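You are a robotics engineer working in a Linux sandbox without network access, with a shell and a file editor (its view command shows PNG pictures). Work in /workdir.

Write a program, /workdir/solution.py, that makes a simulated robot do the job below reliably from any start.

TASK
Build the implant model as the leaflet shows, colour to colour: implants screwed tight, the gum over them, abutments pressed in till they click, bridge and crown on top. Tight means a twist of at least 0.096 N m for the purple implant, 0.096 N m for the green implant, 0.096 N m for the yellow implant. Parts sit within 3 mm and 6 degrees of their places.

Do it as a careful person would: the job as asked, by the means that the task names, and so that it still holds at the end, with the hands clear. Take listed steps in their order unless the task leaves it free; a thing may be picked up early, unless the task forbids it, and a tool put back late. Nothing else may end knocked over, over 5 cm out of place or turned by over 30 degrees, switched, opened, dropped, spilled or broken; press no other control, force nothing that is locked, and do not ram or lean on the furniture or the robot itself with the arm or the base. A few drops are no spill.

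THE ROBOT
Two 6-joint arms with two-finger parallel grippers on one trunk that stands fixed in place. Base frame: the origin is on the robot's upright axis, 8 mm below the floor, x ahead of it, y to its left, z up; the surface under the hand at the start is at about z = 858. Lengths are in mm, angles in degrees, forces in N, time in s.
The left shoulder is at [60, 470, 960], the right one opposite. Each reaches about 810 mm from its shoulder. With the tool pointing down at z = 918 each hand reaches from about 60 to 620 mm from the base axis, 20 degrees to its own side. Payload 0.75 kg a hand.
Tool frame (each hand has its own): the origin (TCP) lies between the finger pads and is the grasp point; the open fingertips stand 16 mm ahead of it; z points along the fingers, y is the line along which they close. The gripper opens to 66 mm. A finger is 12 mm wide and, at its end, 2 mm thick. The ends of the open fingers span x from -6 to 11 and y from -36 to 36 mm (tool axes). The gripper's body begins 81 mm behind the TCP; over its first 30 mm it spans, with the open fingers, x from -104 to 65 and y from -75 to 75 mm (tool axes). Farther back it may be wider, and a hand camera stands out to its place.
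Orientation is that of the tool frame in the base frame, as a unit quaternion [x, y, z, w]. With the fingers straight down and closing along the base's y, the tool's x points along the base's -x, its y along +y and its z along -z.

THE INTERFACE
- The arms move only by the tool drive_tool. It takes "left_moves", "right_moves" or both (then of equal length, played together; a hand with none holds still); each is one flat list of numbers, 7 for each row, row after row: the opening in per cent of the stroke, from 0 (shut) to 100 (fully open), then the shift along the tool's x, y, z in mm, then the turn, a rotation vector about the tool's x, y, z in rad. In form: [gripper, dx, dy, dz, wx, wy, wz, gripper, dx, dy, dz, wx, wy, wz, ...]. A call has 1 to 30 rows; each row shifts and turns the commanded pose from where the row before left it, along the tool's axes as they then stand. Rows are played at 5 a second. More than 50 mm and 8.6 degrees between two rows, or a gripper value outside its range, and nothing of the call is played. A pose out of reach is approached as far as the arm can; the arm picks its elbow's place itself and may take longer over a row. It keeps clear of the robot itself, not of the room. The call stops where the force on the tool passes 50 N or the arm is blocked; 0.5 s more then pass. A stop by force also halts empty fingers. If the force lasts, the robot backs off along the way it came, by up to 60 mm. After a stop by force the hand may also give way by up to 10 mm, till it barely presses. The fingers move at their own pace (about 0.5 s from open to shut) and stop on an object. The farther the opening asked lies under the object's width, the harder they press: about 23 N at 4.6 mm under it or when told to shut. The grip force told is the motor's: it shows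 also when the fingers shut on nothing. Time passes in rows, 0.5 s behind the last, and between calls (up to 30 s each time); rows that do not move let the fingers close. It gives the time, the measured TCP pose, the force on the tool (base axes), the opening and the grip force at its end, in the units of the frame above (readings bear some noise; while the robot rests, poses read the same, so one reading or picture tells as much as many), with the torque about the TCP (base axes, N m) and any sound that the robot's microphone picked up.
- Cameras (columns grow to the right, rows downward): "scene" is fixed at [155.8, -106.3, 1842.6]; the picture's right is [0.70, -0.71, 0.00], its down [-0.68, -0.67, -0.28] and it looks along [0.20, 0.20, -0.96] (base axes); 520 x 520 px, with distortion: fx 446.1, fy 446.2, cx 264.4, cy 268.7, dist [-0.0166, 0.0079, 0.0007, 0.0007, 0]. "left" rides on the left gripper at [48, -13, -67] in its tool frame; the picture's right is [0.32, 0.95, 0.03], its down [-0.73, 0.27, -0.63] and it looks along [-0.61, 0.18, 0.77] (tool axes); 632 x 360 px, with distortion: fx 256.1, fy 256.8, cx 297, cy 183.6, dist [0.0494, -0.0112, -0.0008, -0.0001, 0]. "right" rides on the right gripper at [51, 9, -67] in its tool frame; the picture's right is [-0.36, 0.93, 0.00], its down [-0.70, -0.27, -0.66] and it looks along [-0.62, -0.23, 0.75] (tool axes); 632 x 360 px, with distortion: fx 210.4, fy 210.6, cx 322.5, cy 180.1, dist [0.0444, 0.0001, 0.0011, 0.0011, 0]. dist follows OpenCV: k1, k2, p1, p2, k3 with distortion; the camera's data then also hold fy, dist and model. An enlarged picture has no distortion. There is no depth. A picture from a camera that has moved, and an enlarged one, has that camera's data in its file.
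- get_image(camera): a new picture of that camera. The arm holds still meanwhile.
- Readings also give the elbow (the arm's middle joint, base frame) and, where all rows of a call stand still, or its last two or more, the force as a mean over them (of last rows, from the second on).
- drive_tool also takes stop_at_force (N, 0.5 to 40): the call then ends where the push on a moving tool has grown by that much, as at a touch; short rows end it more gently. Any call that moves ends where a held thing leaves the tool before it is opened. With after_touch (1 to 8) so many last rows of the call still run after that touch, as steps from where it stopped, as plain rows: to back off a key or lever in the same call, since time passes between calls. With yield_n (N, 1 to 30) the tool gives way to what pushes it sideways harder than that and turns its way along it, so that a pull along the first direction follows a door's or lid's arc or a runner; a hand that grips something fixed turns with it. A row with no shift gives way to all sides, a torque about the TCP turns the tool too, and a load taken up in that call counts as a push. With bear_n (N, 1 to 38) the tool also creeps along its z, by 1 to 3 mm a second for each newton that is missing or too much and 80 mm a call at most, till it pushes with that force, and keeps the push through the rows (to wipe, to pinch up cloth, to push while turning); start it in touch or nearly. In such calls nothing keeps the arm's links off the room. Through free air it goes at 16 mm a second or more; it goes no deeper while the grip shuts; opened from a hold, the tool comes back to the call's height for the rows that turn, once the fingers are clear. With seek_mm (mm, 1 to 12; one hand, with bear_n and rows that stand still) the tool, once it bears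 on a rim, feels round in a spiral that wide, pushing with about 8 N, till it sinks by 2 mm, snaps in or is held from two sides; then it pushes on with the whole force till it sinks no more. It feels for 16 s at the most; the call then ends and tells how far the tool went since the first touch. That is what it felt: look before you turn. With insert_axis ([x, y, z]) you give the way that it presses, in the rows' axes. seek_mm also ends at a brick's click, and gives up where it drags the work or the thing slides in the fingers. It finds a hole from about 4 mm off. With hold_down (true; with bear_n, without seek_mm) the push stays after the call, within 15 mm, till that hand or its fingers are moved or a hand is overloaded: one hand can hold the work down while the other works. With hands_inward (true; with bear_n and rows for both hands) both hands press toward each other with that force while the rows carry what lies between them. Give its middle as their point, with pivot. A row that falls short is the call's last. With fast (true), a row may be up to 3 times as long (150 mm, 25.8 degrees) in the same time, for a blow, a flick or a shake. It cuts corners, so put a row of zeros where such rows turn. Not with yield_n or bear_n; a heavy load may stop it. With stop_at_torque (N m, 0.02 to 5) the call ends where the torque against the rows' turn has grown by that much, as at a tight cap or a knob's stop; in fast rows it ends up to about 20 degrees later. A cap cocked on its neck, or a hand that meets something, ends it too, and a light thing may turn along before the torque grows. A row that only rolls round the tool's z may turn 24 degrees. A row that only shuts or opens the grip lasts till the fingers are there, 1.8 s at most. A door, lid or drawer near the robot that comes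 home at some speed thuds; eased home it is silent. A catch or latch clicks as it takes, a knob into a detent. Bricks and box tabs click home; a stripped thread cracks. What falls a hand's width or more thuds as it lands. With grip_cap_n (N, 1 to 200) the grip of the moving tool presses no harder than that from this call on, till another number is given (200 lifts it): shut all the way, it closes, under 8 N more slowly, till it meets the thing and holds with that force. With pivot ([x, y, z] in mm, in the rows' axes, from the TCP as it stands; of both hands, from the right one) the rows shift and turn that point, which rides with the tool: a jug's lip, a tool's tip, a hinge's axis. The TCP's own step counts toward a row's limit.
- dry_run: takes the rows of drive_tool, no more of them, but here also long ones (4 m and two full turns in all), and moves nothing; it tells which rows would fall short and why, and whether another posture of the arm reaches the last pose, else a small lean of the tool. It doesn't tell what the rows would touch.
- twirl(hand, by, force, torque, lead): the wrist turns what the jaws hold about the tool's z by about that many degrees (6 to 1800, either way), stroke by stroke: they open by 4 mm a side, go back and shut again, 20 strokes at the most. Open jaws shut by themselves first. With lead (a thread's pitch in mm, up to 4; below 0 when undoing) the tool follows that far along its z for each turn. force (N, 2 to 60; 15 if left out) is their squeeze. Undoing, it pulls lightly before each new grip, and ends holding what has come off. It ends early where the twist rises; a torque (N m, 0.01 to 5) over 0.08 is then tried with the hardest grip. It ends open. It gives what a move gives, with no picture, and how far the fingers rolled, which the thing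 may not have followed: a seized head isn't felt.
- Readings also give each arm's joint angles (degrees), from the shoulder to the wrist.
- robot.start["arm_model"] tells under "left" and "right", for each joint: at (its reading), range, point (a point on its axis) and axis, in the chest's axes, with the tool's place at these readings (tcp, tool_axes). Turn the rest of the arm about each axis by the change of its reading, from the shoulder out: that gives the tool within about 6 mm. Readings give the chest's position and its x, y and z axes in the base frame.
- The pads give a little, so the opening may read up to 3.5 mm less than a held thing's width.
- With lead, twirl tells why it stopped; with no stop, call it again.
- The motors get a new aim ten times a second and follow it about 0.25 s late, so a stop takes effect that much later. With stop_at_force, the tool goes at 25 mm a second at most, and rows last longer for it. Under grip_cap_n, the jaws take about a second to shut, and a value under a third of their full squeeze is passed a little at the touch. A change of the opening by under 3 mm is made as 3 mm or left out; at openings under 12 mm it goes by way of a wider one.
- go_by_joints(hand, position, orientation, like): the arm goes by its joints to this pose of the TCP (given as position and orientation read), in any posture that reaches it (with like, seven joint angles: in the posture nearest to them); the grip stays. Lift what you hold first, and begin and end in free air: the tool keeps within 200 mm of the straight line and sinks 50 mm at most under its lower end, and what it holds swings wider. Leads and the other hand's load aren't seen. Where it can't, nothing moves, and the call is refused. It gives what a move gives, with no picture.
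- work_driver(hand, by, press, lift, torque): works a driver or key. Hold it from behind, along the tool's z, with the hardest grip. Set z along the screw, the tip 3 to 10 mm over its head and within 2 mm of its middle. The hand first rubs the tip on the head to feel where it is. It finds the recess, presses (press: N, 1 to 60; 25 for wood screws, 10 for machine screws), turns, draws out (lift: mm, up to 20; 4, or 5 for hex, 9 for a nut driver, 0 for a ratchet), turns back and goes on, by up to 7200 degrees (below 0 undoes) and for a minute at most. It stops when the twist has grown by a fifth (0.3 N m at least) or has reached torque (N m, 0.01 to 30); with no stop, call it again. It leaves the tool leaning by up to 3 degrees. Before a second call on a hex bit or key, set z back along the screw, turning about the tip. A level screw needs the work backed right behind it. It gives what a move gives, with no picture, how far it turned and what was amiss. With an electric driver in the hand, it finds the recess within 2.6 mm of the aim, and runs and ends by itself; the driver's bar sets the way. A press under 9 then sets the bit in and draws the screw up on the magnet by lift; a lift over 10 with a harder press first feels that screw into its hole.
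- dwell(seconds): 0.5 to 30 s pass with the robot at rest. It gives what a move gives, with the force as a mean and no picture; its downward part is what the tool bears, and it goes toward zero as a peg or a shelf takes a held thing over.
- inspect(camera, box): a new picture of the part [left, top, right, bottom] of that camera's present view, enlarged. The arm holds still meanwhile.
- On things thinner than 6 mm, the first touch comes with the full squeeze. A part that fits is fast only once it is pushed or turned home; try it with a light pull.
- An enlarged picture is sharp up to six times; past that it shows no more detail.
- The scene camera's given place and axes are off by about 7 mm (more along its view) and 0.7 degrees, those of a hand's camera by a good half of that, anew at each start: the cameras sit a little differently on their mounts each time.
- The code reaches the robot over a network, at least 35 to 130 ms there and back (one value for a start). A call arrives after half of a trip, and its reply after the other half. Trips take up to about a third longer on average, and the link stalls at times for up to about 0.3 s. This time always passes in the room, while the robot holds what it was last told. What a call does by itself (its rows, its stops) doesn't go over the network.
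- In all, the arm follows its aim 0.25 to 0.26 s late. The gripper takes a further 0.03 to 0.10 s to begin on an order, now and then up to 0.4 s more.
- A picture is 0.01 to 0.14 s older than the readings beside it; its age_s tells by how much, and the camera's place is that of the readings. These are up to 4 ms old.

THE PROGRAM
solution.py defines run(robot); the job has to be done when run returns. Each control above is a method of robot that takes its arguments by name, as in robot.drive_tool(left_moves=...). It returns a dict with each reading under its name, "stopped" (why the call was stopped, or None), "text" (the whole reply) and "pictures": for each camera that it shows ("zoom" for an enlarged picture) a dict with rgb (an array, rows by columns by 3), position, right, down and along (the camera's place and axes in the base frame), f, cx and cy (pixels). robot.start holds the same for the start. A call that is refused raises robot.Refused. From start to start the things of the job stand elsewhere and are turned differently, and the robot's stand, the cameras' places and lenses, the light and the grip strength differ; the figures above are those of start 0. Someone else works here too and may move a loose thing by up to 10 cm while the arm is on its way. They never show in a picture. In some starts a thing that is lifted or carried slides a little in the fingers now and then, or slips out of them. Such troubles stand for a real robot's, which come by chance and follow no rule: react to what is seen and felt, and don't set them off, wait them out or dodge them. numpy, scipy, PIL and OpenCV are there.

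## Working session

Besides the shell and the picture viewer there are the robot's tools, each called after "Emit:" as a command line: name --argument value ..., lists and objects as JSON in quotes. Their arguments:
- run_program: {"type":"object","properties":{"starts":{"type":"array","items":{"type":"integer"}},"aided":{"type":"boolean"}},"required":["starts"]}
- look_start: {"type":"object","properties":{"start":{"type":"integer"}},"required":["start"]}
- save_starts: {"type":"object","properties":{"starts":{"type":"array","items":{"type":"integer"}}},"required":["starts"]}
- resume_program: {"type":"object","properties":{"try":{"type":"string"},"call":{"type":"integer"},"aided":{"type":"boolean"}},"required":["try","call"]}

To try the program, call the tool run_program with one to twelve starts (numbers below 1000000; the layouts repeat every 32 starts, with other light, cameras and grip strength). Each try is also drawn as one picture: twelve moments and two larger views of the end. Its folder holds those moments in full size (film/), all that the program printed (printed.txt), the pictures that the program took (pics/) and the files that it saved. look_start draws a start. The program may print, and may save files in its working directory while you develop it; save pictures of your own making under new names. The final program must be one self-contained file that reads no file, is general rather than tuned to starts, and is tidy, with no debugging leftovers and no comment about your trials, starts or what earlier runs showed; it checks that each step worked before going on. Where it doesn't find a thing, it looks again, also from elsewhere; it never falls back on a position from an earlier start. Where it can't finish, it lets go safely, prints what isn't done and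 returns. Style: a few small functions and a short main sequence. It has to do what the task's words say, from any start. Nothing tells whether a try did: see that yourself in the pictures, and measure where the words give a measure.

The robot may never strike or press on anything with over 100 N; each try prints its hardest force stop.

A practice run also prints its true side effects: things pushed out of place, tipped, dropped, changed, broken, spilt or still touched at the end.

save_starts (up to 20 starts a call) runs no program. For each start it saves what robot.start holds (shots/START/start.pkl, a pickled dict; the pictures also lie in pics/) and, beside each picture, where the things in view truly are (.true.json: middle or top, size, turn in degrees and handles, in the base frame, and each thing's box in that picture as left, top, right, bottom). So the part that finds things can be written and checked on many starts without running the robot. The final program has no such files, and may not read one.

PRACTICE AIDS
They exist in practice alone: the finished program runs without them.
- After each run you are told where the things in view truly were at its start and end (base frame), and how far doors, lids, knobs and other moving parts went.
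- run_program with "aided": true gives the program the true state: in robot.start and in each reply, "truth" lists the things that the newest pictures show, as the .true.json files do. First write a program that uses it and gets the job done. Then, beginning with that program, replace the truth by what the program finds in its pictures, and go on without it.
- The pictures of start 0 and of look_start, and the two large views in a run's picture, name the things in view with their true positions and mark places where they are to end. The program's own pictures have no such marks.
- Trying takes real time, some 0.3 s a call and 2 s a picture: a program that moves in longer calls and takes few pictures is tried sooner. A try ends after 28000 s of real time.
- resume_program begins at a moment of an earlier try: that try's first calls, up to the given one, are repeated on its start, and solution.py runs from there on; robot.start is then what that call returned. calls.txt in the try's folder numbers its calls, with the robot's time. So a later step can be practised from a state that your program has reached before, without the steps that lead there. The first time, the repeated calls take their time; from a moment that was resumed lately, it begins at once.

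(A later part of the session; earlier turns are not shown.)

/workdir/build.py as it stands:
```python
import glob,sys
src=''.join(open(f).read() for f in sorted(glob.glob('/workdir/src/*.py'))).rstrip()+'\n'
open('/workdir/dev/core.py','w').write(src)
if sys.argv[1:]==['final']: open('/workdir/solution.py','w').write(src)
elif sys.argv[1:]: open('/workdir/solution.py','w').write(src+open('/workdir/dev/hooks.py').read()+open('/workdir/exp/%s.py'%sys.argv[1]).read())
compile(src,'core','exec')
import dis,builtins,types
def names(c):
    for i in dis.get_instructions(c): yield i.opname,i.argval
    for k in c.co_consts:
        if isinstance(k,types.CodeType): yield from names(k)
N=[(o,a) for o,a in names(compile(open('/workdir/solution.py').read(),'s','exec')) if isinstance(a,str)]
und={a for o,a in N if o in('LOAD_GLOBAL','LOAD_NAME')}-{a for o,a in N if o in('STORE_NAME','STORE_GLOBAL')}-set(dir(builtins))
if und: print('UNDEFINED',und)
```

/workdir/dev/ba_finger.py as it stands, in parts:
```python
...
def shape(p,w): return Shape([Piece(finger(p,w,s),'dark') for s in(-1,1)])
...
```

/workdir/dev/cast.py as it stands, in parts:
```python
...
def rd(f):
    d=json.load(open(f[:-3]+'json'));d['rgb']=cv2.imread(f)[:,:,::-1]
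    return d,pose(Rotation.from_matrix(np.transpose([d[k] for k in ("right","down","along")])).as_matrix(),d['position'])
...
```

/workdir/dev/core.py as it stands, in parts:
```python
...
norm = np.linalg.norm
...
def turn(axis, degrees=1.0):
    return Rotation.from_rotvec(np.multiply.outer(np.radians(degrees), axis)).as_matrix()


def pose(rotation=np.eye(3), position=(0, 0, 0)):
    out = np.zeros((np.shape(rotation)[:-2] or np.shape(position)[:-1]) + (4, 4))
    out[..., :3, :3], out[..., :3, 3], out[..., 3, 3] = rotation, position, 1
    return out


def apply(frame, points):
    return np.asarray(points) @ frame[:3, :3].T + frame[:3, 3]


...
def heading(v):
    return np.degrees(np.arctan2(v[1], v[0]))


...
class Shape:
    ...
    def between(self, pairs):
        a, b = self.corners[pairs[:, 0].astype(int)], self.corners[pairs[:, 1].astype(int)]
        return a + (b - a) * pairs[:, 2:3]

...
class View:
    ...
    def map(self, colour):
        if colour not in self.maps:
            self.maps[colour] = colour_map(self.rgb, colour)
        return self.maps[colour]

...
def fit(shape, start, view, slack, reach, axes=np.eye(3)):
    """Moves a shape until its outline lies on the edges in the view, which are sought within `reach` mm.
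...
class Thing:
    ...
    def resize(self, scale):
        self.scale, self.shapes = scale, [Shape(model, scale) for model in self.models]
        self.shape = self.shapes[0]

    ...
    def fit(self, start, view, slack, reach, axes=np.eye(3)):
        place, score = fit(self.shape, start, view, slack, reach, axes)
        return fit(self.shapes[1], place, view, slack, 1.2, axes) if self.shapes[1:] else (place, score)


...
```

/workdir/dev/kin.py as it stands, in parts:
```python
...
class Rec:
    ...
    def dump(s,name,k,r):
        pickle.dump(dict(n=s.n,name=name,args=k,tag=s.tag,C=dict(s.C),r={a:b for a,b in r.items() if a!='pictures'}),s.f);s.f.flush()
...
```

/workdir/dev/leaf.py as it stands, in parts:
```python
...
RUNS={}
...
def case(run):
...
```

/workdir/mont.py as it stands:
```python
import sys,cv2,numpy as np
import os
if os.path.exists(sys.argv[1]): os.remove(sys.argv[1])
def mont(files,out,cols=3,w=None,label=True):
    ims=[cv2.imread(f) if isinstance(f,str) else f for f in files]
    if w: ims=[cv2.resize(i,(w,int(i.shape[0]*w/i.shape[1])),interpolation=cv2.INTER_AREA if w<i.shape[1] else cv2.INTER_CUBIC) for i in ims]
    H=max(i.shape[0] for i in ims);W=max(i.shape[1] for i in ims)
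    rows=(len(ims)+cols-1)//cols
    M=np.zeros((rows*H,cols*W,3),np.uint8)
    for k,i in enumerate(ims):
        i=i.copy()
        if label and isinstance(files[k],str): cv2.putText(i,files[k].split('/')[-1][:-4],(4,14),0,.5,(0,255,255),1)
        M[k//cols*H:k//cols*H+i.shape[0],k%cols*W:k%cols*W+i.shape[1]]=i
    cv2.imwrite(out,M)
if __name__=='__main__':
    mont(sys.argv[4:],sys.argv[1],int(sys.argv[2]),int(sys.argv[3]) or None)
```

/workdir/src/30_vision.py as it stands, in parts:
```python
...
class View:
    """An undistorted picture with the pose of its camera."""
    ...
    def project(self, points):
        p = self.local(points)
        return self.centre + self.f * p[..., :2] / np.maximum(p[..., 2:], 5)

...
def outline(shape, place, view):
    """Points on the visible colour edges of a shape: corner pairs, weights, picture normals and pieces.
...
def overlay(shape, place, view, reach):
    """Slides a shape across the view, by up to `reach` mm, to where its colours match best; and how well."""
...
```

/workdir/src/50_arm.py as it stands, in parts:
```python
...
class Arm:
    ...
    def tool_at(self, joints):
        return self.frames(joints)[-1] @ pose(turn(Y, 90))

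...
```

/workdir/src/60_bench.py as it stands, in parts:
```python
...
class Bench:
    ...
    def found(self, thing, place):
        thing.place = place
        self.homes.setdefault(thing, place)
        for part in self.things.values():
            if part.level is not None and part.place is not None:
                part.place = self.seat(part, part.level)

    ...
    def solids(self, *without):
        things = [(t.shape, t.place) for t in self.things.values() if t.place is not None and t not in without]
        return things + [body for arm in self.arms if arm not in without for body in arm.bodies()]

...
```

```bash
cd /workdir; cat src/30_vision.py; cat src/40_things.py
```

```text
# ---------------------------------------------------------------- pictures

LOOKS_LIKE = {("ivory", "bone"): 1, ("yellow", "wood"): .6}
WORK_AREA = np.array(list(itertools.product(range(300, 640, 8), range(-400, 450, 8), [860])))


class View:
    """An undistorted picture with the pose of its camera."""

    def __init__(self, picture, camera, white):
        self.camera, self.eye = camera, camera[:3, 3]
        self.f, self.centre = picture["f"], np.array([picture["cx"], picture["cy"]])
        self.rgb = picture["rgb"].astype(np.float32) / np.float32(white)
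        self.size = np.array(self.rgb.shape[1::-1])
        self.maps, self.rests, self.blockers = {}, {}, []

    def behind(self, blockers):
        """Tells the view which other shapes stand where."""
        self.blockers, self.rests = blockers, {}
        return self

    def local(self, points):
        return (np.asarray(points) - self.eye) @ self.camera[:3, :3]

    def project(self, points):
        p = self.local(points)
        return self.centre + self.f * p[..., :2] / np.maximum(p[..., 2:], 5)

    def ray(self, pixel):
        return self.camera[:3, :3] @ np.r_[(pixel - self.centre) / self.f, 1]

    def on_level(self, pixel, z):
        ray = self.ray(pixel)
        return self.eye + ray * (z - self.eye[2]) / min(ray[2], -1e-3)

    def holds(self, pixels, margin=0):
        return np.all((pixels >= margin) & (pixels < self.size - 1 - margin), axis=-1)

    def map(self, colour):
        if colour not in self.maps:
            self.maps[colour] = colour_map(self.rgb, colour)
        return self.maps[colour]

    def paint(self, canvas, points, value, scale=1.0, shift=0):
        if self.local(points)[:, 2].min() > 12:
            pixels = np.clip(self.project(points) * scale + shift, -4e3, 4e3)
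            cv2.fillConvexPoly(canvas, cv2.convexHull(np.int32(pixels.round())), value)

    def unexplained(self, colour):
        """The colour map without what the other known things account for."""
        if colour not in self.rests:
            known = np.zeros(self.size[::-1], np.float32)
            pieces = [(1 if p.colour in (colour, "paper") else LOOKS_LIKE.get((colour, p.colour), 0), p, place)
                      for shape, place in self.blockers for p in shape.pieces if p.sign > 0]
            for likeness, piece, place in sorted(pieces, key=lambda p: p[0]):
                if likeness:
                    self.paint(known, apply(place, piece.corners), likeness)
            self.rests[colour] = self.map(colour) * (self.map(colour) > cv2.dilate(known, np.ones((5, 5))))
        return self.rests[colour]


class Camera:
    """The scene camera, or the one that rides on an arm."""

    def __init__(self, robot, name, arm=None):
        self.robot, self.name, self.arm = robot, name, arm
        self.whole = picture = robot.start["pictures"][name]
        axes = Rotation.from_matrix(np.transpose([picture[k] for k in ("right", "down", "along")])).as_matrix()
        self.mount = inv(self.carrier()) @ pose(axes, picture["position"])
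        self.whites = []

    def carrier(self):
        return self.arm.tool if self.arm else np.eye(4)

    def look(self, points=None, margin=0.0, balance=False):
        """An enlarged picture of these points; with `balance`, it also serves to learn the colour cast."""
        whole = View(self.whole, self.carrier() @ self.mount, 1)
        middle, half = whole.size / 2, whole.size / 2
        if points is not None:
            pixels = np.clip(whole.project(points), 0, whole.size)
            extra = 2 * margin * whole.f / max(whole.local(points)[:, 2].mean(), 40)
            half = half * np.clip(max((np.ptp(pixels, axis=0) + extra) / whole.size), 1 / 6, 1)
            middle = np.clip((pixels.min(0) + pixels.max(0)) / 2, half, whole.size - half)
        box = [int(round(v)) for v in (*(middle - half), *(middle + half))]
        picture = self.robot.inspect(camera=self.name, box=box)["pictures"]["zoom"]
        if balance or not self.whites:
            self.whites.append(colour_cast(View(picture, whole.camera, 1)))
        return View(picture, whole.camera, np.median(self.whites, axis=0))


def colour_cast(view):
    """The hue of the table: that of the bright, nearly grey pixels in the work area."""
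    pixels, hue = view.project(WORK_AREA), np.ones(3)
    rgb = np.vstack([sample(view.rgb, pixels[None])[0, view.holds(pixels)] + 1, hue])
    for tint in (.4, .2, .2):
        even = rgb / hue
        grey = (even.min(1) > .45 * np.percentile(even[:, 1], 90)) & (np.ptp(even, axis=1) < tint * even.max(1))
        greys = np.vstack([rgb[grey & (rgb.max(1) < 250)], hue])
        hue = np.median(greys / greys.mean(1, keepdims=True), axis=0)
    return hue


def colour_map(rgb, colour):
    """How much each pixel is of that colour, from 0 to 1."""
    r, g, b = cv2.split(cv2.GaussianBlur(rgb, (0, 0), 1.2 if colour in ("ivory", "paper") else .8))
    warm, red = (np.minimum(r, g) - b) / (g + 15), (r - g) / (r + 15)
    light = np.maximum(np.maximum(r, g), b) / np.percentile(g[::4, ::4], 85)

    def band(v, a, b, c=8, d=9):
        return np.clip(np.minimum((v - a) / (b - a), (d - v) / (d - c)), 0, 1)

    if colour == "green":
        return band((g - np.maximum(r, b)) / (g + 15), .03, .4)
    if colour == "purple":
        return band((b - g) / (b + 15), .1, .55)
    if colour == "yellow":
        return band(warm - .6 * np.maximum(red - .22, 0) + 2 * np.clip(.1 - red, 0, .1) * (g > 200), .25, .7)
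    if colour in ("pink", "lit pink"):
        out = band((r - np.maximum(g, b)) / (r + 15) - np.maximum(warm, 0), .04, .24)
        if colour == "lit pink" and out.max() > .5:
            out *= np.minimum(g / np.percentile(g[out > .5], 75), 1.2) ** 2
    elif colour == "dark":
        out = band(-light, -.7, -.3) * band(-abs(warm) - abs(red), -.6, -.35)
    elif colour == "wood":
        out = band(warm, .06, .18, .52, .66) * band(red, .08, .145)
    elif colour == "bone":
        out = band(warm, .04, .16, .4, .55) * band(red, -.1, -.02, .15, .22)
    elif colour == "ivory":
        glare = .1 * band(light, 1.08, 1.14) * (g > 235)
        out = band(np.maximum(warm + red / 2, glare), .015, .1, .2, .27) * band(red, -.12, -.06, .11, .2)
        out *= band(light, .22, .4)
    else:
        out = band(warm + red / 2, .005, .055, .2, .27) * band(light, .25, .5)
    return cv2.morphologyEx(out, cv2.MORPH_OPEN, np.ones((3, 3), np.uint8))


def sample(image, pixels):
    pixels = pixels.astype(np.float32)
    return cv2.remap(image, pixels[..., 0], pixels[..., 1], cv2.INTER_LINEAR, borderMode=cv2.BORDER_REPLICATE)


def outline(shape, place, view):
    """Points on the visible colour edges of a shape: corner pairs, weights, picture normals and pieces.

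    Also how many there would be without the other things."""
    corners = apply(place, shape.corners)
    pixels, depth = view.project(corners), view.local(corners)[:, 2]
    eye = apply(inv(place), view.eye)
    found = [np.zeros((0, 6))]
    for k, piece in enumerate(shape.pieces):
        index = shape.index[k][depth[shape.index[k]] > 12]
        if piece.colour is None or len(index) < len(piece.corners) or not piece.faces(eye):
            continue
        a = index[cv2.convexHull(pixels[index].astype(np.float32), returnPoints=False)[:, 0]]
        b = np.roll(a, -1)
        side = pixels[b] - pixels[a]
        length = norm(side, axis=1) + 1e-9
        ends = np.cumsum(length)
        along = np.arange(1, ends[-1], np.clip(ends[-1] / 60, 3, 12))
        i = np.searchsorted(ends, along)
        normal = piece.sign * side[i, ::-1] * [1, -1] / length[i, None]
        found.append(np.c_[a[i], b[i], 1 - (ends[i] - along) / length[i], normal, np.full(len(i), k)])
    found = np.vstack(found)
    found = found[view.holds(view.project(apply(place, shape.between(found))), 4)]
    points, owner = shape.between(found), found[:, 5].astype(int)
    hidden = np.zeros(len(found), bool)
    colours = np.array([p.colour if p.solid else "" for p in shape.pieces])[owner]
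    for k, piece in enumerate(shape.pieces):
        hidden |= piece.crossed(eye, points, np.where(colours == piece.colour, 1e3, -1.0)) & (owner != k)
    whole = np.sum(~hidden)
    for other, at in view.blockers:
        into = inv(at) @ place
        start, ends = apply(into, eye), apply(into, points)
        sight = unit(apply(into, shape.middle) - start)
        if norm(np.cross(other.middle - start, sight)) < other.radius + shape.radius:
            for piece in other.pieces:
                hidden |= piece.crossed(start, ends, np.where(colours == piece.colour, 1e3, -1.0))
    return found[~hidden], whole


def find_edges(shape, place, view, reach):
    """For each outline point: where the picture has that edge, within `reach` pixels, and how clear it is."""
    found = outline(shape, place, view)[0]
    pixels, normal = view.project(apply(place, shape.between(found))), found[:, 3:5]
    if not len(found):
        return found, pixels, np.zeros(0)
    steps = np.arange(-int(reach) - 3, int(reach) + 4)
    lines = pixels[:, None] + steps[:, None] * normal[:, None]
    colours = np.array([p.colour for p in shape.pieces])[found[:, 5].astype(int)]
    profile = np.zeros(lines.shape[:2])
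    for colour in set(colours):
        profile[colours == colour] = sample(view.map(colour), lines[colours == colour])
    drop = sum(profile[:, 3 - k:len(steps) - 3 - k] - profile[:, 3 + k:len(steps) - 3 + k] for k in (1, 2, 3)) / 3
    best = np.argmax(drop * (1 - .4 * (steps[3:-3] / reach) ** 2), axis=1)
    clear = np.clip((drop[np.arange(len(best)), best] - .08) / .15, 0, 1)
    pixels = pixels + steps[3:-3][best, None] * normal
    fine = np.arange(-3, 3.1, .5)
    rgb = sample(view.rgb, pixels[:, None] + fine[:, None] * normal[:, None])
    contrast = rgb[:, -2:].mean(1) - rgb[:, :2].mean(1)
    slope = np.maximum(np.einsum("ijk,ik->ij", np.diff(rgb, axis=1), contrast), 0) ** 2 + 1e-6
    return found, pixels + (slope @ (fine[1:] - .25) / slope.sum(1))[:, None] * normal, clear


def fit(shape, start, view, slack, reach, axes=np.eye(3)):
    """Moves a shape until its outline lies on the edges in the view, which are sought within `reach` mm.

    slack: how far (mm, degrees) its middle is expected to be off on each of the axes. Returns its pose and
    the share of the outline that was matched."""
    middle, loose = pose(position=shape.middle), np.kron(np.eye(2), axes) / slack
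    place, stiff = start, loose @ loose.T
    for stage in (1, 1, .5, .25, .12, 0):
        zoom = view.f / max(norm(apply(place, shape.middle) - view.eye), 30)
        pixels = np.clip(stage * reach * zoom, 3, 60)
        found, seen, clear = find_edges(shape, place, view, pixels)
        points, normal = shape.between(found), found[:, 3:5]
        for _ in range(3):
            world = apply(place, points)
            p = view.local(world)
            miss = np.sum(normal * (seen - view.project(world)), axis=1)
            slope = np.c_[normal, -np.sum(normal * p[:, :2], axis=1) / p[:, 2]] * view.f / p[:, 2:]
            slope = slope @ view.camera[:3, :3].T
            slope = np.c_[slope, np.radians(np.cross(world - apply(place, shape.middle), slope))]
            weight = clear / (4 + .2 * zoom ** 2) / (1 + (2.5 * miss / pixels) ** 2) ** 2
            step = np.linalg.solve(stiff + slope.T @ (slope * weight[:, None]),
                                   stiff @ gap(place @ middle, start @ middle) + slope.T @ (miss * weight))
            place = moved(place @ middle, step) @ inv(middle)
    leeway, enough = {"ivory": (.5, 25), "bone": (.15, 90)}.get(shape.pieces[0].colour, (.15, 25))
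    matched = clear / (1 + (miss / (1 + leeway * zoom)) ** 4)
    return place, matched.sum() / max(len(matched), enough)


def overlay(shape, place, view, reach):
    """Slides a shape across the view, by up to `reach` mm, to where its colours match best; and how well."""
    middle = apply(place, shape.middle)
    depth = max(view.local(middle)[2], 30)
    step = max(view.f / depth * shape.radius / 30, 1)
    margin = int(reach * view.f / depth / step) + 1
    size = np.maximum(view.size / step, 2).astype(int)
    pieces = [p for p in shape.pieces if p.colour and p.sign > 0]
    match = 0
    for colour in {p.colour for p in pieces}:
        mask = np.zeros(size[::-1] + 2 * margin, np.float32)
        for piece in pieces:
            if piece.colour == colour:
                view.paint(mask, apply(place, piece.corners), 1, size / view.size, margin)
        mask -= cv2.GaussianBlur(mask, (0, 0), 5)
        seen = cv2.resize(view.unexplained(colour), size, interpolation=cv2.INTER_AREA)
        match = match + cv2.matchTemplate(mask, seen, cv2.TM_CCORR) / (abs(mask).sum() / 2 + 1)
    _, best, _, corner = cv2.minMaxLoc(match)
    slide = (margin - np.array(corner)) * view.size / size
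    return shifted(place, view.on_level(view.project(middle) + slide, middle[2]) - middle), best


def blobs(view, colour, level, areas):
    """Middle and heading, on a level, of each patch of that colour with an area (mm^2) in the range."""
    count, labels, stats, centres = cv2.connectedComponentsWithStats(np.uint8(view.unexplained(colour) > .5))
    for k in range(1, count):
        middle = view.on_level(centres[k], level)
        if areas[0] < stats[k, 4] * (view.local(middle)[2] / view.f) ** 2 < areas[1] and stats[k, 4] > 9:
            way = np.linalg.eigh(np.cov(np.nonzero(labels == k)[::-1]))[1][:, 1]
            yield middle, heading(view.on_level(centres[k] + way, level) - middle)


# ---------------------------------------------------------------- the things (mm at full size; the size is measured)

COLOURS = ("yellow", "purple", "green")
HOLE_X = {"yellow": -63, "purple": -21, "green": 63}
JAW_TOP, HEAD_HEIGHT, SHANK_LENGTH, PIN_LENGTH, PITCH, THREAD = 57, 14, 30, 9, 4, 10.5
# Levels above the jaw's top at which a part's foot meets its place, and to which it then sinks.
ENTRY = {"implant": 0, "gum": HEAD_HEIGHT, "abutment": HEAD_HEIGHT, "bridge": 35, "crown": 35}
SEATED = {"implant": THREAD - SHANK_LENGTH, "gum": 0, "abutment": HEAD_HEIGHT - PIN_LENGTH, "bridge": 17, "crown": 17}


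def jaw_model():
    yield block(86, 23.8, 12, JAW_TOP, 5), "bone"
    yield block(105, 50, 0, 17, 2.1), "dark"
    for colour, bore in zip(COLOURS, (8.8, 9.95, 10.95)):
        yield lathe([(14.4, JAW_TOP)], HOLE_X[colour]), colour
        yield lathe([(bore, JAW_TOP)], HOLE_X[colour]), colour, -1
        yield lathe([(7.07, 17.1)], HOLE_X[colour], -37), colour


def implant_model(colour, threaded):
    ridge = 7 + COLOURS.index(colour)
    root = ridge - (1.3 if threaded else .5)
    yield lathe([(12, 30), (12, 43), (11, 44)]), colour
    yield lathe([(ridge - 3.3, 0), (root, 2.4 if threaded else 3.4), (root, 31)], sides=24), colour
    for z in range(4, 30, 4) if threaded else ():
        yield lathe([(root, z - 2), (ridge, z), (root, z + 2)], sides=24), colour


def abutment_model(colour):
    pin = 4.4 + .75 * COLOURS.index(colour)
    yield lathe([(pin - 1.2, 0), (pin, 1.2), (pin, 10)]), colour
    yield lathe([(11, 9), (11, 12)]), colour
    yield lathe([(7, 11), (7, 28), (5, 30)]), colour


def gum_model():
    yield block(86, 24, 0, 15, 4.3), "pink"
    for x in HOLE_X.values():
        yield lathe([(13, 15)], x), "lit pink", -1


def tooth(rings, squareness, cusps, x=0):
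    """Two halves with the groove between them. Each ring: height, half length, half width and waviness."""
    for side in (0, 180):
        a = np.radians(np.linspace(-99, 99, 23) + side + 90 * (cusps == 2))
        r = (abs(np.cos(a)) ** squareness + abs(np.sin(a)) ** squareness) ** (-1 / squareness)
        yield np.vstack([np.c_[x + half_x * r * np.cos(a), half_y * r * np.sin(a), z - wave * np.cos(cusps * a)]
                         for z, half_x, half_y, wave in rings]), "ivory"


def crown_model():
    yield from tooth([(0, 12.5, 13.1, 0), (5, 16.1, 18.4, 0), (12, 17.5, 18.4, 0), (19, 18.3, 18.1, 0),
                      (25.5, 18.2, 17.2, 1.1), (30.3, 16.5, 14.9, 2.8)], 2.6, 2)


def bridge_model():
    for x in (-42, 0, 42):
        yield from tooth([(0, 17, 16.6, 0), (5, 19.1, 18.9, 0), (12, 20.3, 18.9, 0), (19, 21.3, 18.5, 0),
                          (24.5, 20.4, 17.3, 1.5), (28.1, 16.7, 14.6, 4.6)], 3.2, 4, x)


def leaflet_model():
    yield [(x, y + d, z) for x in (-203, 203) for y, z in ((-93, 1), (51, 256)) for d in (0, .5)], "paper"
    yield [(x, y, z) for x in (-200, 200) for y, z in ((-88, 0), (53, 250), (94, 0))], None


def lamp_model():
    yield lathe([(35.5, 0), (35.5, 6), (16, 16)], sides=24), "dark"
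    yield lathe([(14, 10), (14, 60), (19, 75), (14, 100)], sides=12), "dark"
    yield lathe([(24, 60), (28, 125)], sides=12), None


def pole_model():
    yield lathe([(24, 60), (65, 500)], sides=12), None


def trunk_model():
    yield block(80, 250, 0, 1020) - 70 * X, None


def fence_model():
    """What may stand round the jaw, in its frame, as long as nothing else has been looked at."""
    yield block(900, 300, 0, 60) + 170 * Y, None
    yield [(x, y, z) for x in (-900, 900) for y, z in ((105, 0), (250, 260), (600, 0))], None
    yield block(900, 200, 0, 600) + 390 * Y, None


class Thing:
    """attitudes, odd: the rotations in which it mostly rests, and those in which it may also be found."""

    def __init__(self, name, colour, attitudes, *models, odd=()):
        self.name, self.kind, self.colour, self.attitudes, self.odd = name, name.split()[-1], colour, attitudes, odd
        self.round = self.kind in ("implant", "abutment")
        self.models, self.place, self.level = [list(m) for m in models], None, None
        self.favourite, self.missed, self.moves = np.eye(4), [], 0
        self.resize(.96)

    def resize(self, scale):
        self.scale, self.shapes = scale, [Shape(model, scale) for model in self.models]
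        self.shape = self.shapes[0]

    def corners(self):
        return apply(self.place, self.shape.corners)

    def middle(self):
        return apply(self.place, self.shape.middle)

    def lowest(self, place):
        return apply(place, self.shape.corners)[:, 2].min()

    def resting(self, rotation, over, level):
        """Its pose with that rotation, its middle over a point and its lowest point on a level."""
        spot = np.asarray(over[:2]) - (rotation @ self.shape.middle)[:2]
        return pose(rotation, [*spot, level - (self.shape.corners @ rotation[2]).min()])

    def fit(self, start, view, slack, reach, axes=np.eye(3)):
        place, score = fit(self.shape, start, view, slack, reach, axes)
        return fit(self.shapes[1], place, view, slack, 1.2, axes) if self.shapes[1:] else (place, score)


def attitudes(tilt, step, span=360):
    return [turn(Z, yaw) @ turn(Y, tilt) for yaw in range(0, span, step)]


def make_things():
    ends = attitudes(0, 360) + attitudes(180, 360) + attitudes(45, 45) + attitudes(140, 45)
    sides = [yaw @ turn(X, roll) for yaw in attitudes(0, 15) for roll in (90, 120, 160, 180)]
    things = [Thing("jaw", "bone", attitudes(0, 180), jaw_model()),
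              Thing("leaflet", "paper", [], leaflet_model()),
              Thing("gum", "pink", attitudes(0, 180), gum_model()),
              Thing("bridge", "ivory", attitudes(0, 15, 180), bridge_model(), odd=sides),
              Thing("crown", "ivory", attitudes(0, 30, 180), crown_model(), odd=sides + attitudes(90, 30))]
    for name, height in (("tall stand", 36), ("low stand", 20)):
        things.append(Thing(name, "wood", [np.eye(3), turn(X, 90)], [(block(84, 24, 0, height, 2), "wood")]))
    things += [Thing(f"{which} lamp", "dark", [np.eye(3)], lamp_model()) for which in ("left", "right")]
    for k, colour in enumerate(COLOURS):
        models = implant_model(colour, False), implant_model(colour, True)
        things.append(Thing(f"{colour} implant", colour, attitudes(79 + 2 * k, 20), *models, odd=ends))
        things.append(Thing(f"{colour} abutment", colour, attitudes(103, 20), abutment_model(colour), odd=ends))
    return {thing.name: thing for thing in things}
```

```bash
cd /workdir; cat src/50_arm.py; ls runs/056_start234/pics | head; cat dev/cast.py dev/off.py
```

```text
# ---------------------------------------------------------------- the arms

ELBOW, FOREARM, HAND = np.array([59.55, 0, 300]), 300, 199.7
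LINKS = [(0 * X, Z), (0 * X, Y), (ELBOW, Y), (0 * X, X), (FOREARM * X, Y), (HAND * X, X)]
LOWEST, HIGHEST = np.array([-130, -70, 31, -166, 14, -168]), np.array([130, 66, 161, 166, 119, 168])
LEEWAY, SWEEP = np.array([1, 1, 2, 1, 1, 1]), np.array([3, 2, 2, 1, 1.5, .4])
STIFFNESS = np.array([43, 265, 227, 78, 37, 10.4]) * 1000 * np.radians(1) ** 2
MOST_SLACK = np.array([.2, .8, .7, .6, .6, .3])
WIDEST, PADS = 66.0, np.array([3.3, 0, 10])
SOUNDS = {"snap": 1, "click": 1, "pop": -1}


def beads(start, end, count, crowding=1.0):
    """A row of balls (x, y, z, radius)."""
    return np.add(start, np.outer(np.linspace(0, 1, count) ** crowding, np.subtract(end, start)))


FINGER = np.vstack([beads((tip, .5, 15.2, .8), (root, 12, -40, 9.5), 11, 1.5)
                    for tip, root in ((-.5, -12), (4, 0), (8.5, 13))]
                   + [beads((-14, 11, z, 12), (20, 11, z, 12), 3) for z in (-54, -68)])
BODY = np.vstack([beads((4, -62, -91, 24), (4, 62, -91, 24), 7), beads((-20, 0, -100, 24), (30, 0, -88, 22), 3),
                  beads((60, -16, -83, 20), (60, 16, -83, 20), 3), beads((-6, 0, -120, 34), (0, 0, -205, 38), 4)]
                 + [beads((-94, y, -114, 20), (-45, y, -128, 20), 3) for y in (-11, 11)])


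def hand_balls(opening):
    finger = FINGER + [0, opening / 2, 0, 0]
    return np.vstack([finger, finger * [1, -1, 1, 1], BODY])


@functools.lru_cache(None)
def hand_shape(opening):
    """The fingers and the gripper's body, a little larger than they are."""
    tip = [(x, y, 16.5) for x in (-1.5, 9.7) for y in (-.7, 2)]
    waist = [(x, y, -14) for x in (-12.5, 16) for y in (1.8, 16)]
    root = [(x, y, z) for x, z in ((-26, -54), (24, -40), (24, -54)) for y in (2, 24)]
    fingers = [(np.add(corners, opening / 2 * Y) * [1, side, 1],) for side in (-1, 1)
               for corners in (tip + waist, waist + root)]
    return Shape(fingers + [(block(20, 76, -105, -60),), (block(36, 30, -235, -100),),
                            (block(40, 23, -142, -97) - 72 * X,), (block(20, 25, -98, -76) + 50 * X,)])


def fingertips(opening):
    corners = [(x, y, 16) for x in (-.7, 8.9) for y in (-.35, 1.25)]
    corners += [(-11.2, 2.55, -14), (15, 2.55, -14), (-11.2, 8.65, -14), (15, 14.65, -14)]
    return Shape([(np.add(corners, opening / 2 * Y) * [1, side, 1], "dark") for side in (-1, 1)])


FOREARM_SHAPE = Shape([(block(180, 32, -30, 30) + 150 * X,)])
SUBSETS = np.array(list(itertools.product((0, 1), repeat=6))[1:])


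class Arm:
    """joints and tool are true values: the motors' readings with the calibrated offsets."""

    def __init__(self, robot, name):
        self.robot, self.name, side = robot, name, 1 if name == "right" else -1
        self.signs, self.shoulder = np.array([side, 1, 1, side, 1, side]), np.array([60, -470 * side, 960])
        self.parked = min((np.array([waist * side, -12, 100, 0, 92, 0]) for waist in (85, 105, -10)),
                          key=lambda joints: self.hides(joints, robot.start["pictures"]["scene"]["position"]) // .1)
        self.offsets, self.slack, self.opening = np.zeros(6), np.zeros((3, 6)), WIDEST
        self.held, self.grasp, self.source, self.clicks = None, None, None, 0
        self.note(robot.start)
        self.aim = self.first = self.joints
        self.camera = Camera(robot, name, self)

    def frames(self, joints):
        frame, out = pose(position=self.shoulder), []
        for (link, axis), degrees in zip(LINKS, np.transpose(joints - np.array([0, 0, 90, 0, 0, 0]))):
            frame = frame @ pose(turn(axis, degrees), link)
            out.append(frame)
        return out

    def tool_at(self, joints):
        return self.frames(joints)[-1] @ pose(turn(Y, 90))

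    def solve(self, tool):
        """The joints for one tool pose or many; out of reach, the elbow comes out straight."""
        x, y, z = np.transpose(tool[..., :3, 3] - HAND * tool[..., :3, 2] - self.shoulder)
        upper, crook = norm(ELBOW), np.arctan2(ELBOW[0], ELBOW[2])
        bend = np.arccos(np.clip((x * x + y * y + z * z - upper ** 2 - FOREARM ** 2) / (2 * upper * FOREARM), -1, 1))
        lean = np.arctan2(np.hypot(x, y), z) - np.arctan2(FOREARM * np.sin(bend), upper + FOREARM * np.cos(bend))
        arm = np.degrees([np.arctan2(y, x), lean - crook, bend + crook])
        m = turn(Y, 90 - arm[1] - arm[2]) @ turn(Z, -arm[0]) @ tool[..., :3, :3] @ turn(Y, -90)
        wrist = np.degrees([np.arctan2(m[..., 1, 0], -m[..., 2, 0]), np.arccos(np.clip(m[..., 0, 0], -1, 1)),
                            np.arctan2(m[..., 0, 1], m[..., 0, 2])])
        return np.transpose(np.concatenate([arm, wrist]))

    def jacobian(self, joints, point):
        """How a point that rides with the tool shifts (mm), and the tool turns, for a degree of each joint."""
        frames = self.frames(joints)
        axes = np.array([frame[:3, :3] @ axis for frame, (_, axis) in zip(frames, LINKS)])
        return np.c_[np.radians(np.cross(axes, [point - frame[:3, 3] for frame in frames])), axes].T

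    def balls(self, joints, opening, load=None):
        """Balls that fill the forearm, the hand and a load (points in the tool frame), for many postures."""
        frames = self.frames(joints)
        hand = hand_balls(opening) if load is None else np.vstack([hand_balls(opening), np.c_[load, 0 * load[:, 0]]])
        forearm = beads((60, 0, 0, 36), (260, 0, 0, 36), 6)
        points = [balls[:, :3] @ frame[:, :3, :3].swapaxes(1, 2) + frame[:, None, :3, 3]
                  for balls, frame in ((hand, frames[5] @ pose(turn(Y, 90))), (forearm, frames[2]))]
        return np.concatenate(points, axis=1), np.r_[hand[:, 3], forearm[:, 3]]

    def hides(self, joints, eye):
        """The share of the work area that the arm hides from an eye in that posture."""
        (points,), radii = self.balls(joints[None], WIDEST)
        rays = np.array([unit(spot - eye) for spot in WORK_AREA[::10]])
        return np.mean(np.any(norm(np.cross(rays[:, None], points - eye), axis=2) < radii, axis=1))

    def spread(self):
        return self.width if self.held else self.opening

    def load(self):
        return apply(self.grasp, self.held.shape.corners[::5]) if self.held else None

    def bodies(self):
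        return [(hand_shape(round(self.width)), self.tool), (FOREARM_SHAPE, self.frames(self.joints)[2])]

    def note(self, reply):
        """Takes in a reply; the joint and the pose readings are merged, as both are rounded."""
        read = np.delete(reply[f"{self.name}_joint angles"], 2) * self.signs
        told = pose(Rotation.from_quat(reply[f"{self.name}_orientation"]).as_matrix(), reply[f"{self.name}_position"])
        trust = np.repeat([.2, .4], 3)
        slopes = self.jacobian(read, told[:3, 3]) * trust[:, None]
        read += np.linalg.solve(slopes.T @ slopes + np.eye(6), slopes.T @ (gap(self.tool_at(read), told) * trust))
        self.reply, self.joints, self.width = reply, read + self.offsets, reply[f"{self.name}_gripper_width"]
        self.tool = self.tool_at(self.joints)
        if self.held:
            self.held.place = self.tool @ self.grasp
            if self.width < 4 or "left the tool" in reply["text"]:
                self.held.place, self.held = None, None

    def bears(self):
        """Whether the hand presses down on something by more than the joints' friction can account for."""
        return self.reply[f"{self.name}_contact_force"][2] > 17

    def lag(self, joints, ways):
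        """How far the aim must lie from the joints to move each one up (1) or down (-1), or to hold it (0)."""
        lean, forearm = np.radians([joints[1] + 11, joints[1] + joints[2]])
        load = 5.9 * np.sin(lean) + 3.4 * np.sin(forearm)
        sag, friction = np.array([0, -.3 - .17 * load, -.25, 0, -.05, 0]), [.14, .6 + .09 * load, .55, .22, .3, .13]
        return sag + ways * friction + self.slack[ways + 1, range(6)] - self.offsets

    def play(self, aims, **options):
        """Sends the motors through these aims, one row each; tells whether they got through."""
        with contextlib.suppress(self.robot.Refused):
            if all(self.drive(aims[first:first + 30], options) for first in range(0, len(aims), 30)):
                return True
        self.jump(self.joints)
        return False

    def drive(self, aims, options):
        tools = self.tool_at(np.array([self.aim, *aims]))
        steps = inv(tools[:-1]) @ tools[1:]
        rows = np.c_[np.full(len(steps), 100 * self.opening / WIDEST), steps[:, :3, 3],
                     Rotation.from_matrix(steps[:, :3, :3]).as_rotvec()]
        self.note(self.robot.drive_tool(**{f"{self.name}_moves": rows.ravel().tolist()}, **options))
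        self.aim, text = aims[-1], self.reply["text"]
        self.clicks += sum(text.count(sound) * worth for sound, worth in SOUNDS.items())
        return not self.reply["stopped"] and "out of reach" not in text

    def jump(self, joints):
        """Aims the motors at a posture outright, whatever their aim was."""
        aim, self.aim = joints + self.lag(joints, np.zeros(6, int)), self.joints - self.offsets
        tool = self.tool_at(aim)
        with contextlib.suppress(self.robot.Refused):
            self.note(self.robot.go_by_joints(hand=self.name, position=tool[:3, 3].tolist(),
                                              orientation=Rotation.from_matrix(tool[:3, :3]).as_quat().tolist(),
                                              like=np.insert(aim * self.signs, 2, 0).tolist()))
            self.aim = aim

    def ease(self):
        """Takes off the push, by aiming the motors at where they are."""
        self.play(np.linspace(self.aim, self.joints + self.lag(self.joints, np.zeros(6, int)), 7)[1:])

    def follow(self, path, pace=1.0, newtons=0):
        """Eases through these postures, the aim leading each joint by its lag, pressing down with that force."""
        path = np.array([self.joints, *np.clip(path, LOWEST - 4 * LEEWAY, HIGHEST + 4 * LEEWAY)])
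        tools = self.tool_at(fine := subdivide(path))
        turns = Rotation.from_matrix((inv(tools[:-1]) @ tools[1:])[:, :3, :3]).magnitude()
        cost = np.max([norm(np.diff(tools[:, :3, 3], axis=0), axis=1) / 50, np.degrees(turns) / 14,
                       abs(np.diff(fine, axis=0)).max(1) / 16], axis=0) / pace + 1e-6
        share = np.linspace(0, 1, int(1.5 * cost.sum()) + 4)[1:]
        at = np.interp((3 - 2 * share) * share ** 2 * cost.sum(), np.r_[0, cost.cumsum()], range(len(fine)))
        stops = np.transpose([np.interp(at, range(len(fine)), joint) for joint in fine.T])
        ways, aims, passed = np.zeros(6, int), [], path[0]
        for stop in stops:
            moves = abs(stop - passed) > .15
            ways, passed = np.where(moves, np.sign(stop - passed), ways).astype(int), np.where(moves, stop, passed)
            aims.append(stop + self.lag(stop, ways) + self.give(stop, newtons, self.tool[:3, 3]))
        return self.play(aims, fast=True)

    def rise(self, height):
        """Lifts the tool, in a straight line if that is within reach."""
        path = np.array([self.solve(shifted(self.tool, step * Z)) for step in np.linspace(0, height, 5)[1:]])
        return self.follow(path, .3) if joint_margin(path).min() > -4 else self.dip(-height, .3)

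    def nudge(self, step):
        """A small move of some joints, from which their lag is learnt."""
        ways, goal = np.sign(step).astype(int), self.joints + step
        if abs(step).max() > 2.5 or joint_margin(goal) < -4:
            self.follow([goal], .3)
            return
        aim = goal + self.lag(goal, ways)
        self.play([self.aim + (aim - self.aim) * share for share in (.6, .9, 1)])
        gone = self.joints - goal + step
        for way in (-1, 1):
            miss = aim - self.joints - self.lag(self.joints, np.full(6, way))
            stuck = (ways == way) & (gone * way < np.minimum(.3 * abs(step), .06))
            told = (ways == way) | (gone * way > .12)
            self.slack[way + 1] += np.clip(.5 * miss * told + .07 * way * stuck, -.3, .3)
        self.slack = np.clip(self.slack, -MOST_SLACK, MOST_SLACK)
        self.slack[1] = (self.slack[0] + self.slack[2]) / 2

    def settle(self, goal, tolerance, point=(0, 0, 0), tries=14):
        """Brings a point of the tool frame, and the tool's turn, within the tolerance (mm, degrees) of a pose.

        Each joint moves in small jerks, so only those are moved that are worth their jerk."""
        goal, point = goal @ pose(position=point), pose(position=point)
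        self.slack *= .8
        for k in range(tries):
            error = gap(self.tool @ point, goal) / tolerance
            if norm(error) < 1 + k / tries or self.bears():
                break
            slopes = self.jacobian(self.joints, goal[:3, 3]) / np.array(tolerance)[:, None] * SUBSETS[:, None]
            steps = np.linalg.solve(slopes.swapaxes(1, 2) @ slopes + .02 * np.eye(6), (error @ slopes)[..., None])
            rest, jerks = norm(error - (slopes @ steps)[..., 0], axis=1), .09 * norm(slopes, axis=(1, 2))
            self.nudge(steps[np.hypot(rest, jerks).argmin(), :, 0])

    def dipped(self, joints, depth):
        """The posture in which the shoulder alone has lowered the tool by that much."""
        return joints + np.eye(6)[1] * np.degrees(depth / norm((self.tool_at(joints)[:3, 3] - self.shoulder)[:2]))

    def dip(self, depth, pace=.12):
        return self.follow([self.dipped(self.joints, depth)], pace)

    def give(self, joints, newtons, point):
        """How far beyond each joint must be aimed to press down at a point with that force."""
        return -newtons * self.jacobian(joints, point)[2] / STIFFNESS if newtons else 0

    def push(self, newtons, point):
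        return self.play([self.aim + self.give(self.joints, newtons, point)] * 3)

    def grip(self, opening):
        self.opening = min(opening, WIDEST)
        return self.play([self.aim] * 2)


def subdivide(path, step=2.0):
    return np.vstack([path[:1]] + [np.linspace(a, b, int(abs(b - a).max() / step) + 2)[1:]
                                   for a, b in zip(path[:-1], path[1:])])


def joint_margin(joints):
    return np.min(np.minimum(joints - LOWEST, HIGHEST - joints) / LEEWAY, axis=-1)


000_left.json
000_left.png
000_right.json
000_right.png
000_scene.json
000_scene.png
003_zoom.json
003_zoom.png
004_zoom.json
004_zoom.png
from off import *
def old_cast(rgb):
    rgb = rgb[::3, ::3].reshape(-1, 3) + 1.0
    grey = (rgb.min(1) > .45 * np.percentile(rgb[:, 1], 90)) & (np.ptp(rgb, axis=1) < .2 * rgb.max(1))
    rgb = np.vstack([rgb[grey & (rgb.max(1) < 250)], np.ones(3)])
    return np.median(rgb / rgb.mean(1, keepdims=True), axis=0)
def new_cast(rgb):
    rgb, hue = rgb[::3, ::3].reshape(-1, 3) + 1.0, np.ones(3)
    for tint in (.4, .2, .2):
        even = rgb / hue
        grey = (even.min(1) > .45 * np.percentile(even[:, 1], 90)) & (np.ptp(even, axis=1) < tint * even.max(1))
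        greys = np.vstack([rgb[grey & (rgb.max(1) < 250)], hue])
        hue = np.median(greys / greys.mean(1, keepdims=True), axis=0)
    return hue
def rd(f):
    d=json.load(open(f[:-3]+'json'));d['rgb']=cv2.imread(f)[:,:,::-1]
    return d,pose(Rotation.from_matrix(np.transpose([d[k] for k in ("right","down","along")])).as_matrix(),d['position'])
RUNS={}
for R in sorted(glob.glob('/workdir/runs/0[3-9]*')):
    if os.path.exists(R+'/pics/003_zoom.png') and os.path.exists(R+'/pics/030_zoom.png'): RUNS[int(R.split('start')[1])]=R
"offline: restore a snapshot.  usage: from off import *; b=load('024_start7',79)"
import glob,re
src=open('/workdir/dev/core.py').read()+open('/workdir/dev/hooks.py').read()
exec(src,globals())
Thing.fit=_fit
class Fake: T={}
def load(run,n=None):
    fs=sorted(glob.glob('/workdir/runs/%s/state_*.pkl'%run),key=lambda f:int(re.findall(r'(\d+)\.pkl',f)[0]))
    f=fs[-1] if n is None else [f for f in fs if int(re.findall(r'(\d+)\.pkl',f)[0])<=n][-1] if n>0 else fs[0]
    grasps.cache_clear()
    return restore(Fake(),f)
def topview(b,extra=(),name='/workdir/tmp/top.png',k=1.0):
    im=np.full((int(560*k),int(1200*k),3),255,np.uint8)
    P=lambda p:np.int32(np.c_[(650-p[:,1])*k,(780-p[:,0])*k])
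    C=dict(yellow=(0,200,230),purple=(200,0,160),green=(0,160,0),pink=(150,150,255),wood=(80,140,190),ivory=(190,190,190),dark=(40,40,40),bone=(170,210,220),paper=(230,230,230))
    cv2.polylines(im,[cv2.convexHull(P(b.top.corners))],True,(255,200,200))
    for t in b.things.values():
        if t.place is not None:
            for p in sorted(t.shape.pieces,key=lambda p:p.middle[2]):
                h=cv2.convexHull(P(apply(t.place,p.corners)))
                if p.colour in C: cv2.fillConvexPoly(im,h,C[p.colour])
                cv2.polylines(im,[h],True,(0,0,0))
    for p in P(np.reshape(extra,(-1,3))): cv2.circle(im,tuple(map(int,p)),2,(0,0,255),-1)
    cv2.imwrite(name,im)
import json
def view_of(run,b,n,cam):
    "the view that call n (an inspect) gave"
    R='/workdir/runs/'+run
    calls=[int(l.split()[0]) for l in open(R+'/calls.txt') if 'inspect' in l]
    f=sorted(glob.glob(R+'/pics/*_zoom.png'),key=lambda f:int(f.split('/')[-1].split('_')[0]))[calls.index(n)]
    d=json.load(open(f[:-3]+'json'));d['rgb']=cv2.imread(f)[:,:,::-1]
    c=b.scene if cam=='scene' else b.arms[cam=='right'].camera
    T=np.eye(4)
    if c.arm:
        l=[l for l in open(R+'/moves.txt') if int(l.split()[0])<n and l.split()[3]==cam[0]][-1]
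        T=c.arm.tool_at(np.array(re.findall(r'\[([^\]]*)\]',l)[1].split(),float)*c.arm.signs+c.arm.offsets)
        c.arm.joints=c.arm.solve(T);c.arm.tool=T
    return View(d,T@c.mount,np.median(c.whites,axis=0))
```

```bash
cd /workdir; python mont.py tmp/m.png 2 450 start0/pics/000_left.png start0/pics/000_right.png; ls runs/056_start234 | head -30; head -c 600 runs/056_start234/calls.txt
```

```text
calls.txt
film
film.png
fits
moves.txt
out.txt
pics
printed.txt
solution.py
state_100.pkl
state_118.pkl
state_244.pkl
state_247.pkl
state_389.pkl
state_392.pkl
state_511.pkl
state_514.pkl
state_547.pkl
state_569.pkl
state_623.pkl
state_645.pkl
state_700.pkl
state_731.pkl
state_763.pkl
1 1.6 s go_by_joints
2 3.1 s go_by_joints
3 3.3 s inspect
4 3.4 s inspect
5 3.5 s inspect
6 3.7 s inspect
7 3.9 s inspect
8 7.0 s drive_tool
9 7.1 s inspect
10 10.4 s drive_tool
11 10.6 s inspect
12 13.8 s drive_tool
13 13.9 s inspect
14 16.2 s drive_tool
15 16.3 s inspect
16 19.1 s drive_tool
17 19.2 s inspect
18 21.5 s drive_tool
19 21.6 s inspect
20 28.5 s drive_tool
21 29.4 s drive_tool
22 29.5 s inspect
23 31.9 s drive_tool
24 32.0 s inspect
25 34.3 s drive_tool
26 34.5 s inspect
27 37.0 s drive_tool
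28 37.1 s inspect
29 40.4 s drive_tool
30 40.5 s inspect
31 42.6 s drive_tool
32 42.8 s i
```

View /workdir/tmp/m.png

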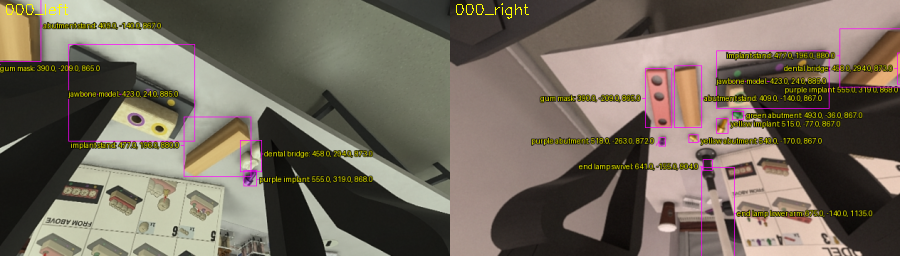

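```bash
cd /workdir; python build.py all >/dev/null; cat > dev/leaf2.py <<'EOF'
from leaf import *
def hand_view(run,b,arm):
    f='/workdir/runs/%s/pics/000_%s.png'%(run,arm.name)
    d,_=rd(f)
    K=np.array([[d.get('fx',d['f']),0,d['cx']],[0,d.get('fy',d['f']),d['cy']],[0,0,1.]])
    K2=K.copy();K2[1,1]=K2[0,0]=d['f']
    d['rgb']=cv2.undistort(np.ascontiguousarray(d['rgb']),K,np.array(d['dist'],float),None,K2)
    j,t=arm.joints,arm.tool
    arm.joints=arm.first+arm.offsets;arm.tool=arm.tool_at(arm.joints);arm.width=66
    v=View(d,arm.tool@arm.camera.mount,np.median(arm.camera.whites,axis=0)).behind(b.solids(b.things['leaflet']))
    arm.joints,arm.tool=j,t
    return v
def match_leaflet(bench,view):
    def match(guess, scale):
        leaflet.resize(scale)
        place, score = leaflet.fit(overlay(leaflet.shape, guess, view, 40)[0], view, [40, 40, 3, 1, 1, 8], 25)
        return score - max(norm(place[:3, 3] - behind) - 100, 0) / 250, place, scale
    leaflet, behind = bench.things["leaflet"], bench.jaw.place[:3, 3] + [260, 130, 0]
    guesses = [pose(turn(Z, yaw), behind + [x, y, 0])
               for x, y, yaw in itertools.product((-25, 25), (-60, 0, 60), range(-110, -69, 10))]
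    place = max((match(guess, .99) for guess in guesses), key=lambda found: found[0])[1]
    return max((match(place, scale) for scale in (.95, .975, 1, 1.025)), key=lambda found: found[0])
def three(run):
    b,v,true,yaw=case(run);L=b.things['leaflet'];out=[]
    for view in (v.behind(b.solids(L)),*[hand_view(run,b,a) for a in b.arms]):
        s,p,sc=match_leaflet(b,view);L.resize(sc)
        out.append((round(s,2),round(norm((apply(p,L.shape.middle)-true)[:2])),round(heading(p[:,0])-yaw)))
    return run,out
EOF
cd dev; time python -u - <<'EOF'
from leaf2 import *
cv2.setNumThreads(1)
with Pool(os.cpu_count()) as p: R=p.map(three,list(RUNS.values()))
pickle.dump(R,open('/workdir/tmp/leaf3.pkl','wb'))
A=np.array([o for r,o in R])
for k in range(3):
    a=A[:,k]; print(k,'score pct',np.percentile(a[:,0],[0,5,25,50,75]),'err pct',np.percentile(a[:,1],[25,50,75,90,95,100]))
    for lo,hi in ((-9,.25),(.25,.35),(.35,.45),(.45,.6),(.6,2)):
        m=(a[:,0]>=lo)&(a[:,0]<hi)
        if m.any(): print('   ',lo,hi,m.sum(),np.sort(a[m,1])[::-1][:8])
for r,o in R:
    if o[0][0]<.5: print(r,[tuple(map(float,x)) for x in o])
EOF
```

```text
0 score pct [0.3 0.5 0.8 0.9 0.9] err pct [  2.   3.   5.   7.  10. 176.]
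    0.25 0.35 2 [75. 10.]
    0.35 0.45 2 [176.  55.]
    0.45 0.6 3 [6. 5. 2.]
    0.6 2 85 [12. 10.  7.  7.  7.  7.  7.  6.]
1 score pct [-0.9 -0.5 -0.2 -0.   0. ] err pct [ 89.  141.  187.8 236.7 274.1 338. ]
    -9 0.25 86 [338. 326. 310. 303. 284. 266. 258. 253.]
    0.25 0.35 1 [185.]
    0.45 0.6 5 [152. 110.  89.  84.  72.]
2 score pct [-0.6 -0.4 -0.1  0.   0. ] err pct [ 66.8 107.5 165.2 212.6 222.9 257. ]
    -9 0.25 92 [257. 242. 227. 227. 224. 222. 217. 215.]
050_start176 [(0.28, 10.0, 1.0), (0.0, 62.0, -17.0), (0.0, 68.0, 3.0)]
056_start234 [(0.31, 75.0, 0.0), (-0.19, 195.0, -20.0), (0.06, 136.0, -1.0)]
062_start56 [(0.38, 176.0, -5.0), (0.0, 99.0, 3.0), (-0.03, 54.0, -7.0)]
062_start63 [(0.41, 55.0, 31.0), (0.53, 110.0, -5.0), (-0.07, 115.0, -13.0)]
real	1m4.852s
user	2m2.144s
sys	0m1.005s
```

```bash
cd /workdir; cd dev; python -u - <<'EOF'
from leaf2 import *
ims=[]
for run in ('056_start234','056_start224'):
    b,v,true,yaw=case(run);L=b.things['leaflet'];L.resize(.99)
    P=pose(turn(Z,yaw),[0,0,b.table]);P[:2,3]=true[:2]-(P[:3,:3]@L.shape.middle)[:2]
    a=b.arms[0];view=hand_view(run,b,a)
    print(a.first,view.eye,b.table)
    im=np.ascontiguousarray(np.clip(view.rgb,0,255).astype(np.uint8)[:,:,::-1])
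    for s,p in ((L.shape,P),(b.jaw.shape,b.jaw.place)):
        f,w=outline(s,p,view);print(len(f),w)
        for q in view.project(apply(p,s.between(f))): cv2.circle(im,tuple(map(int,q)),2,(0,0,255),-1)
    print(L.fit(P,view,[40,40,3,1,1,8],25)[1])
    ims.append(np.hstack([im,cv2.cvtColor(np.uint8(view.map('paper')*255),cv2.COLOR_GRAY2BGR)]))
cv2.imwrite('/workdir/tmp/m.png',cv2.resize(np.vstack(ims),None,fx=.75,fy=.75))
EOF
```

```text
[-84.5 -11.8 100.   -1.1  91.9   1.2] [  77.6  223.7 1142.8] 858.7172846874272
19 39
60 198
0.0
[-84.7 -12.6 100.3  -0.8  92.6  -0.5] [  60.9  233.5 1152.4] 859.3991518416003
9 32
46 174
0.0
```

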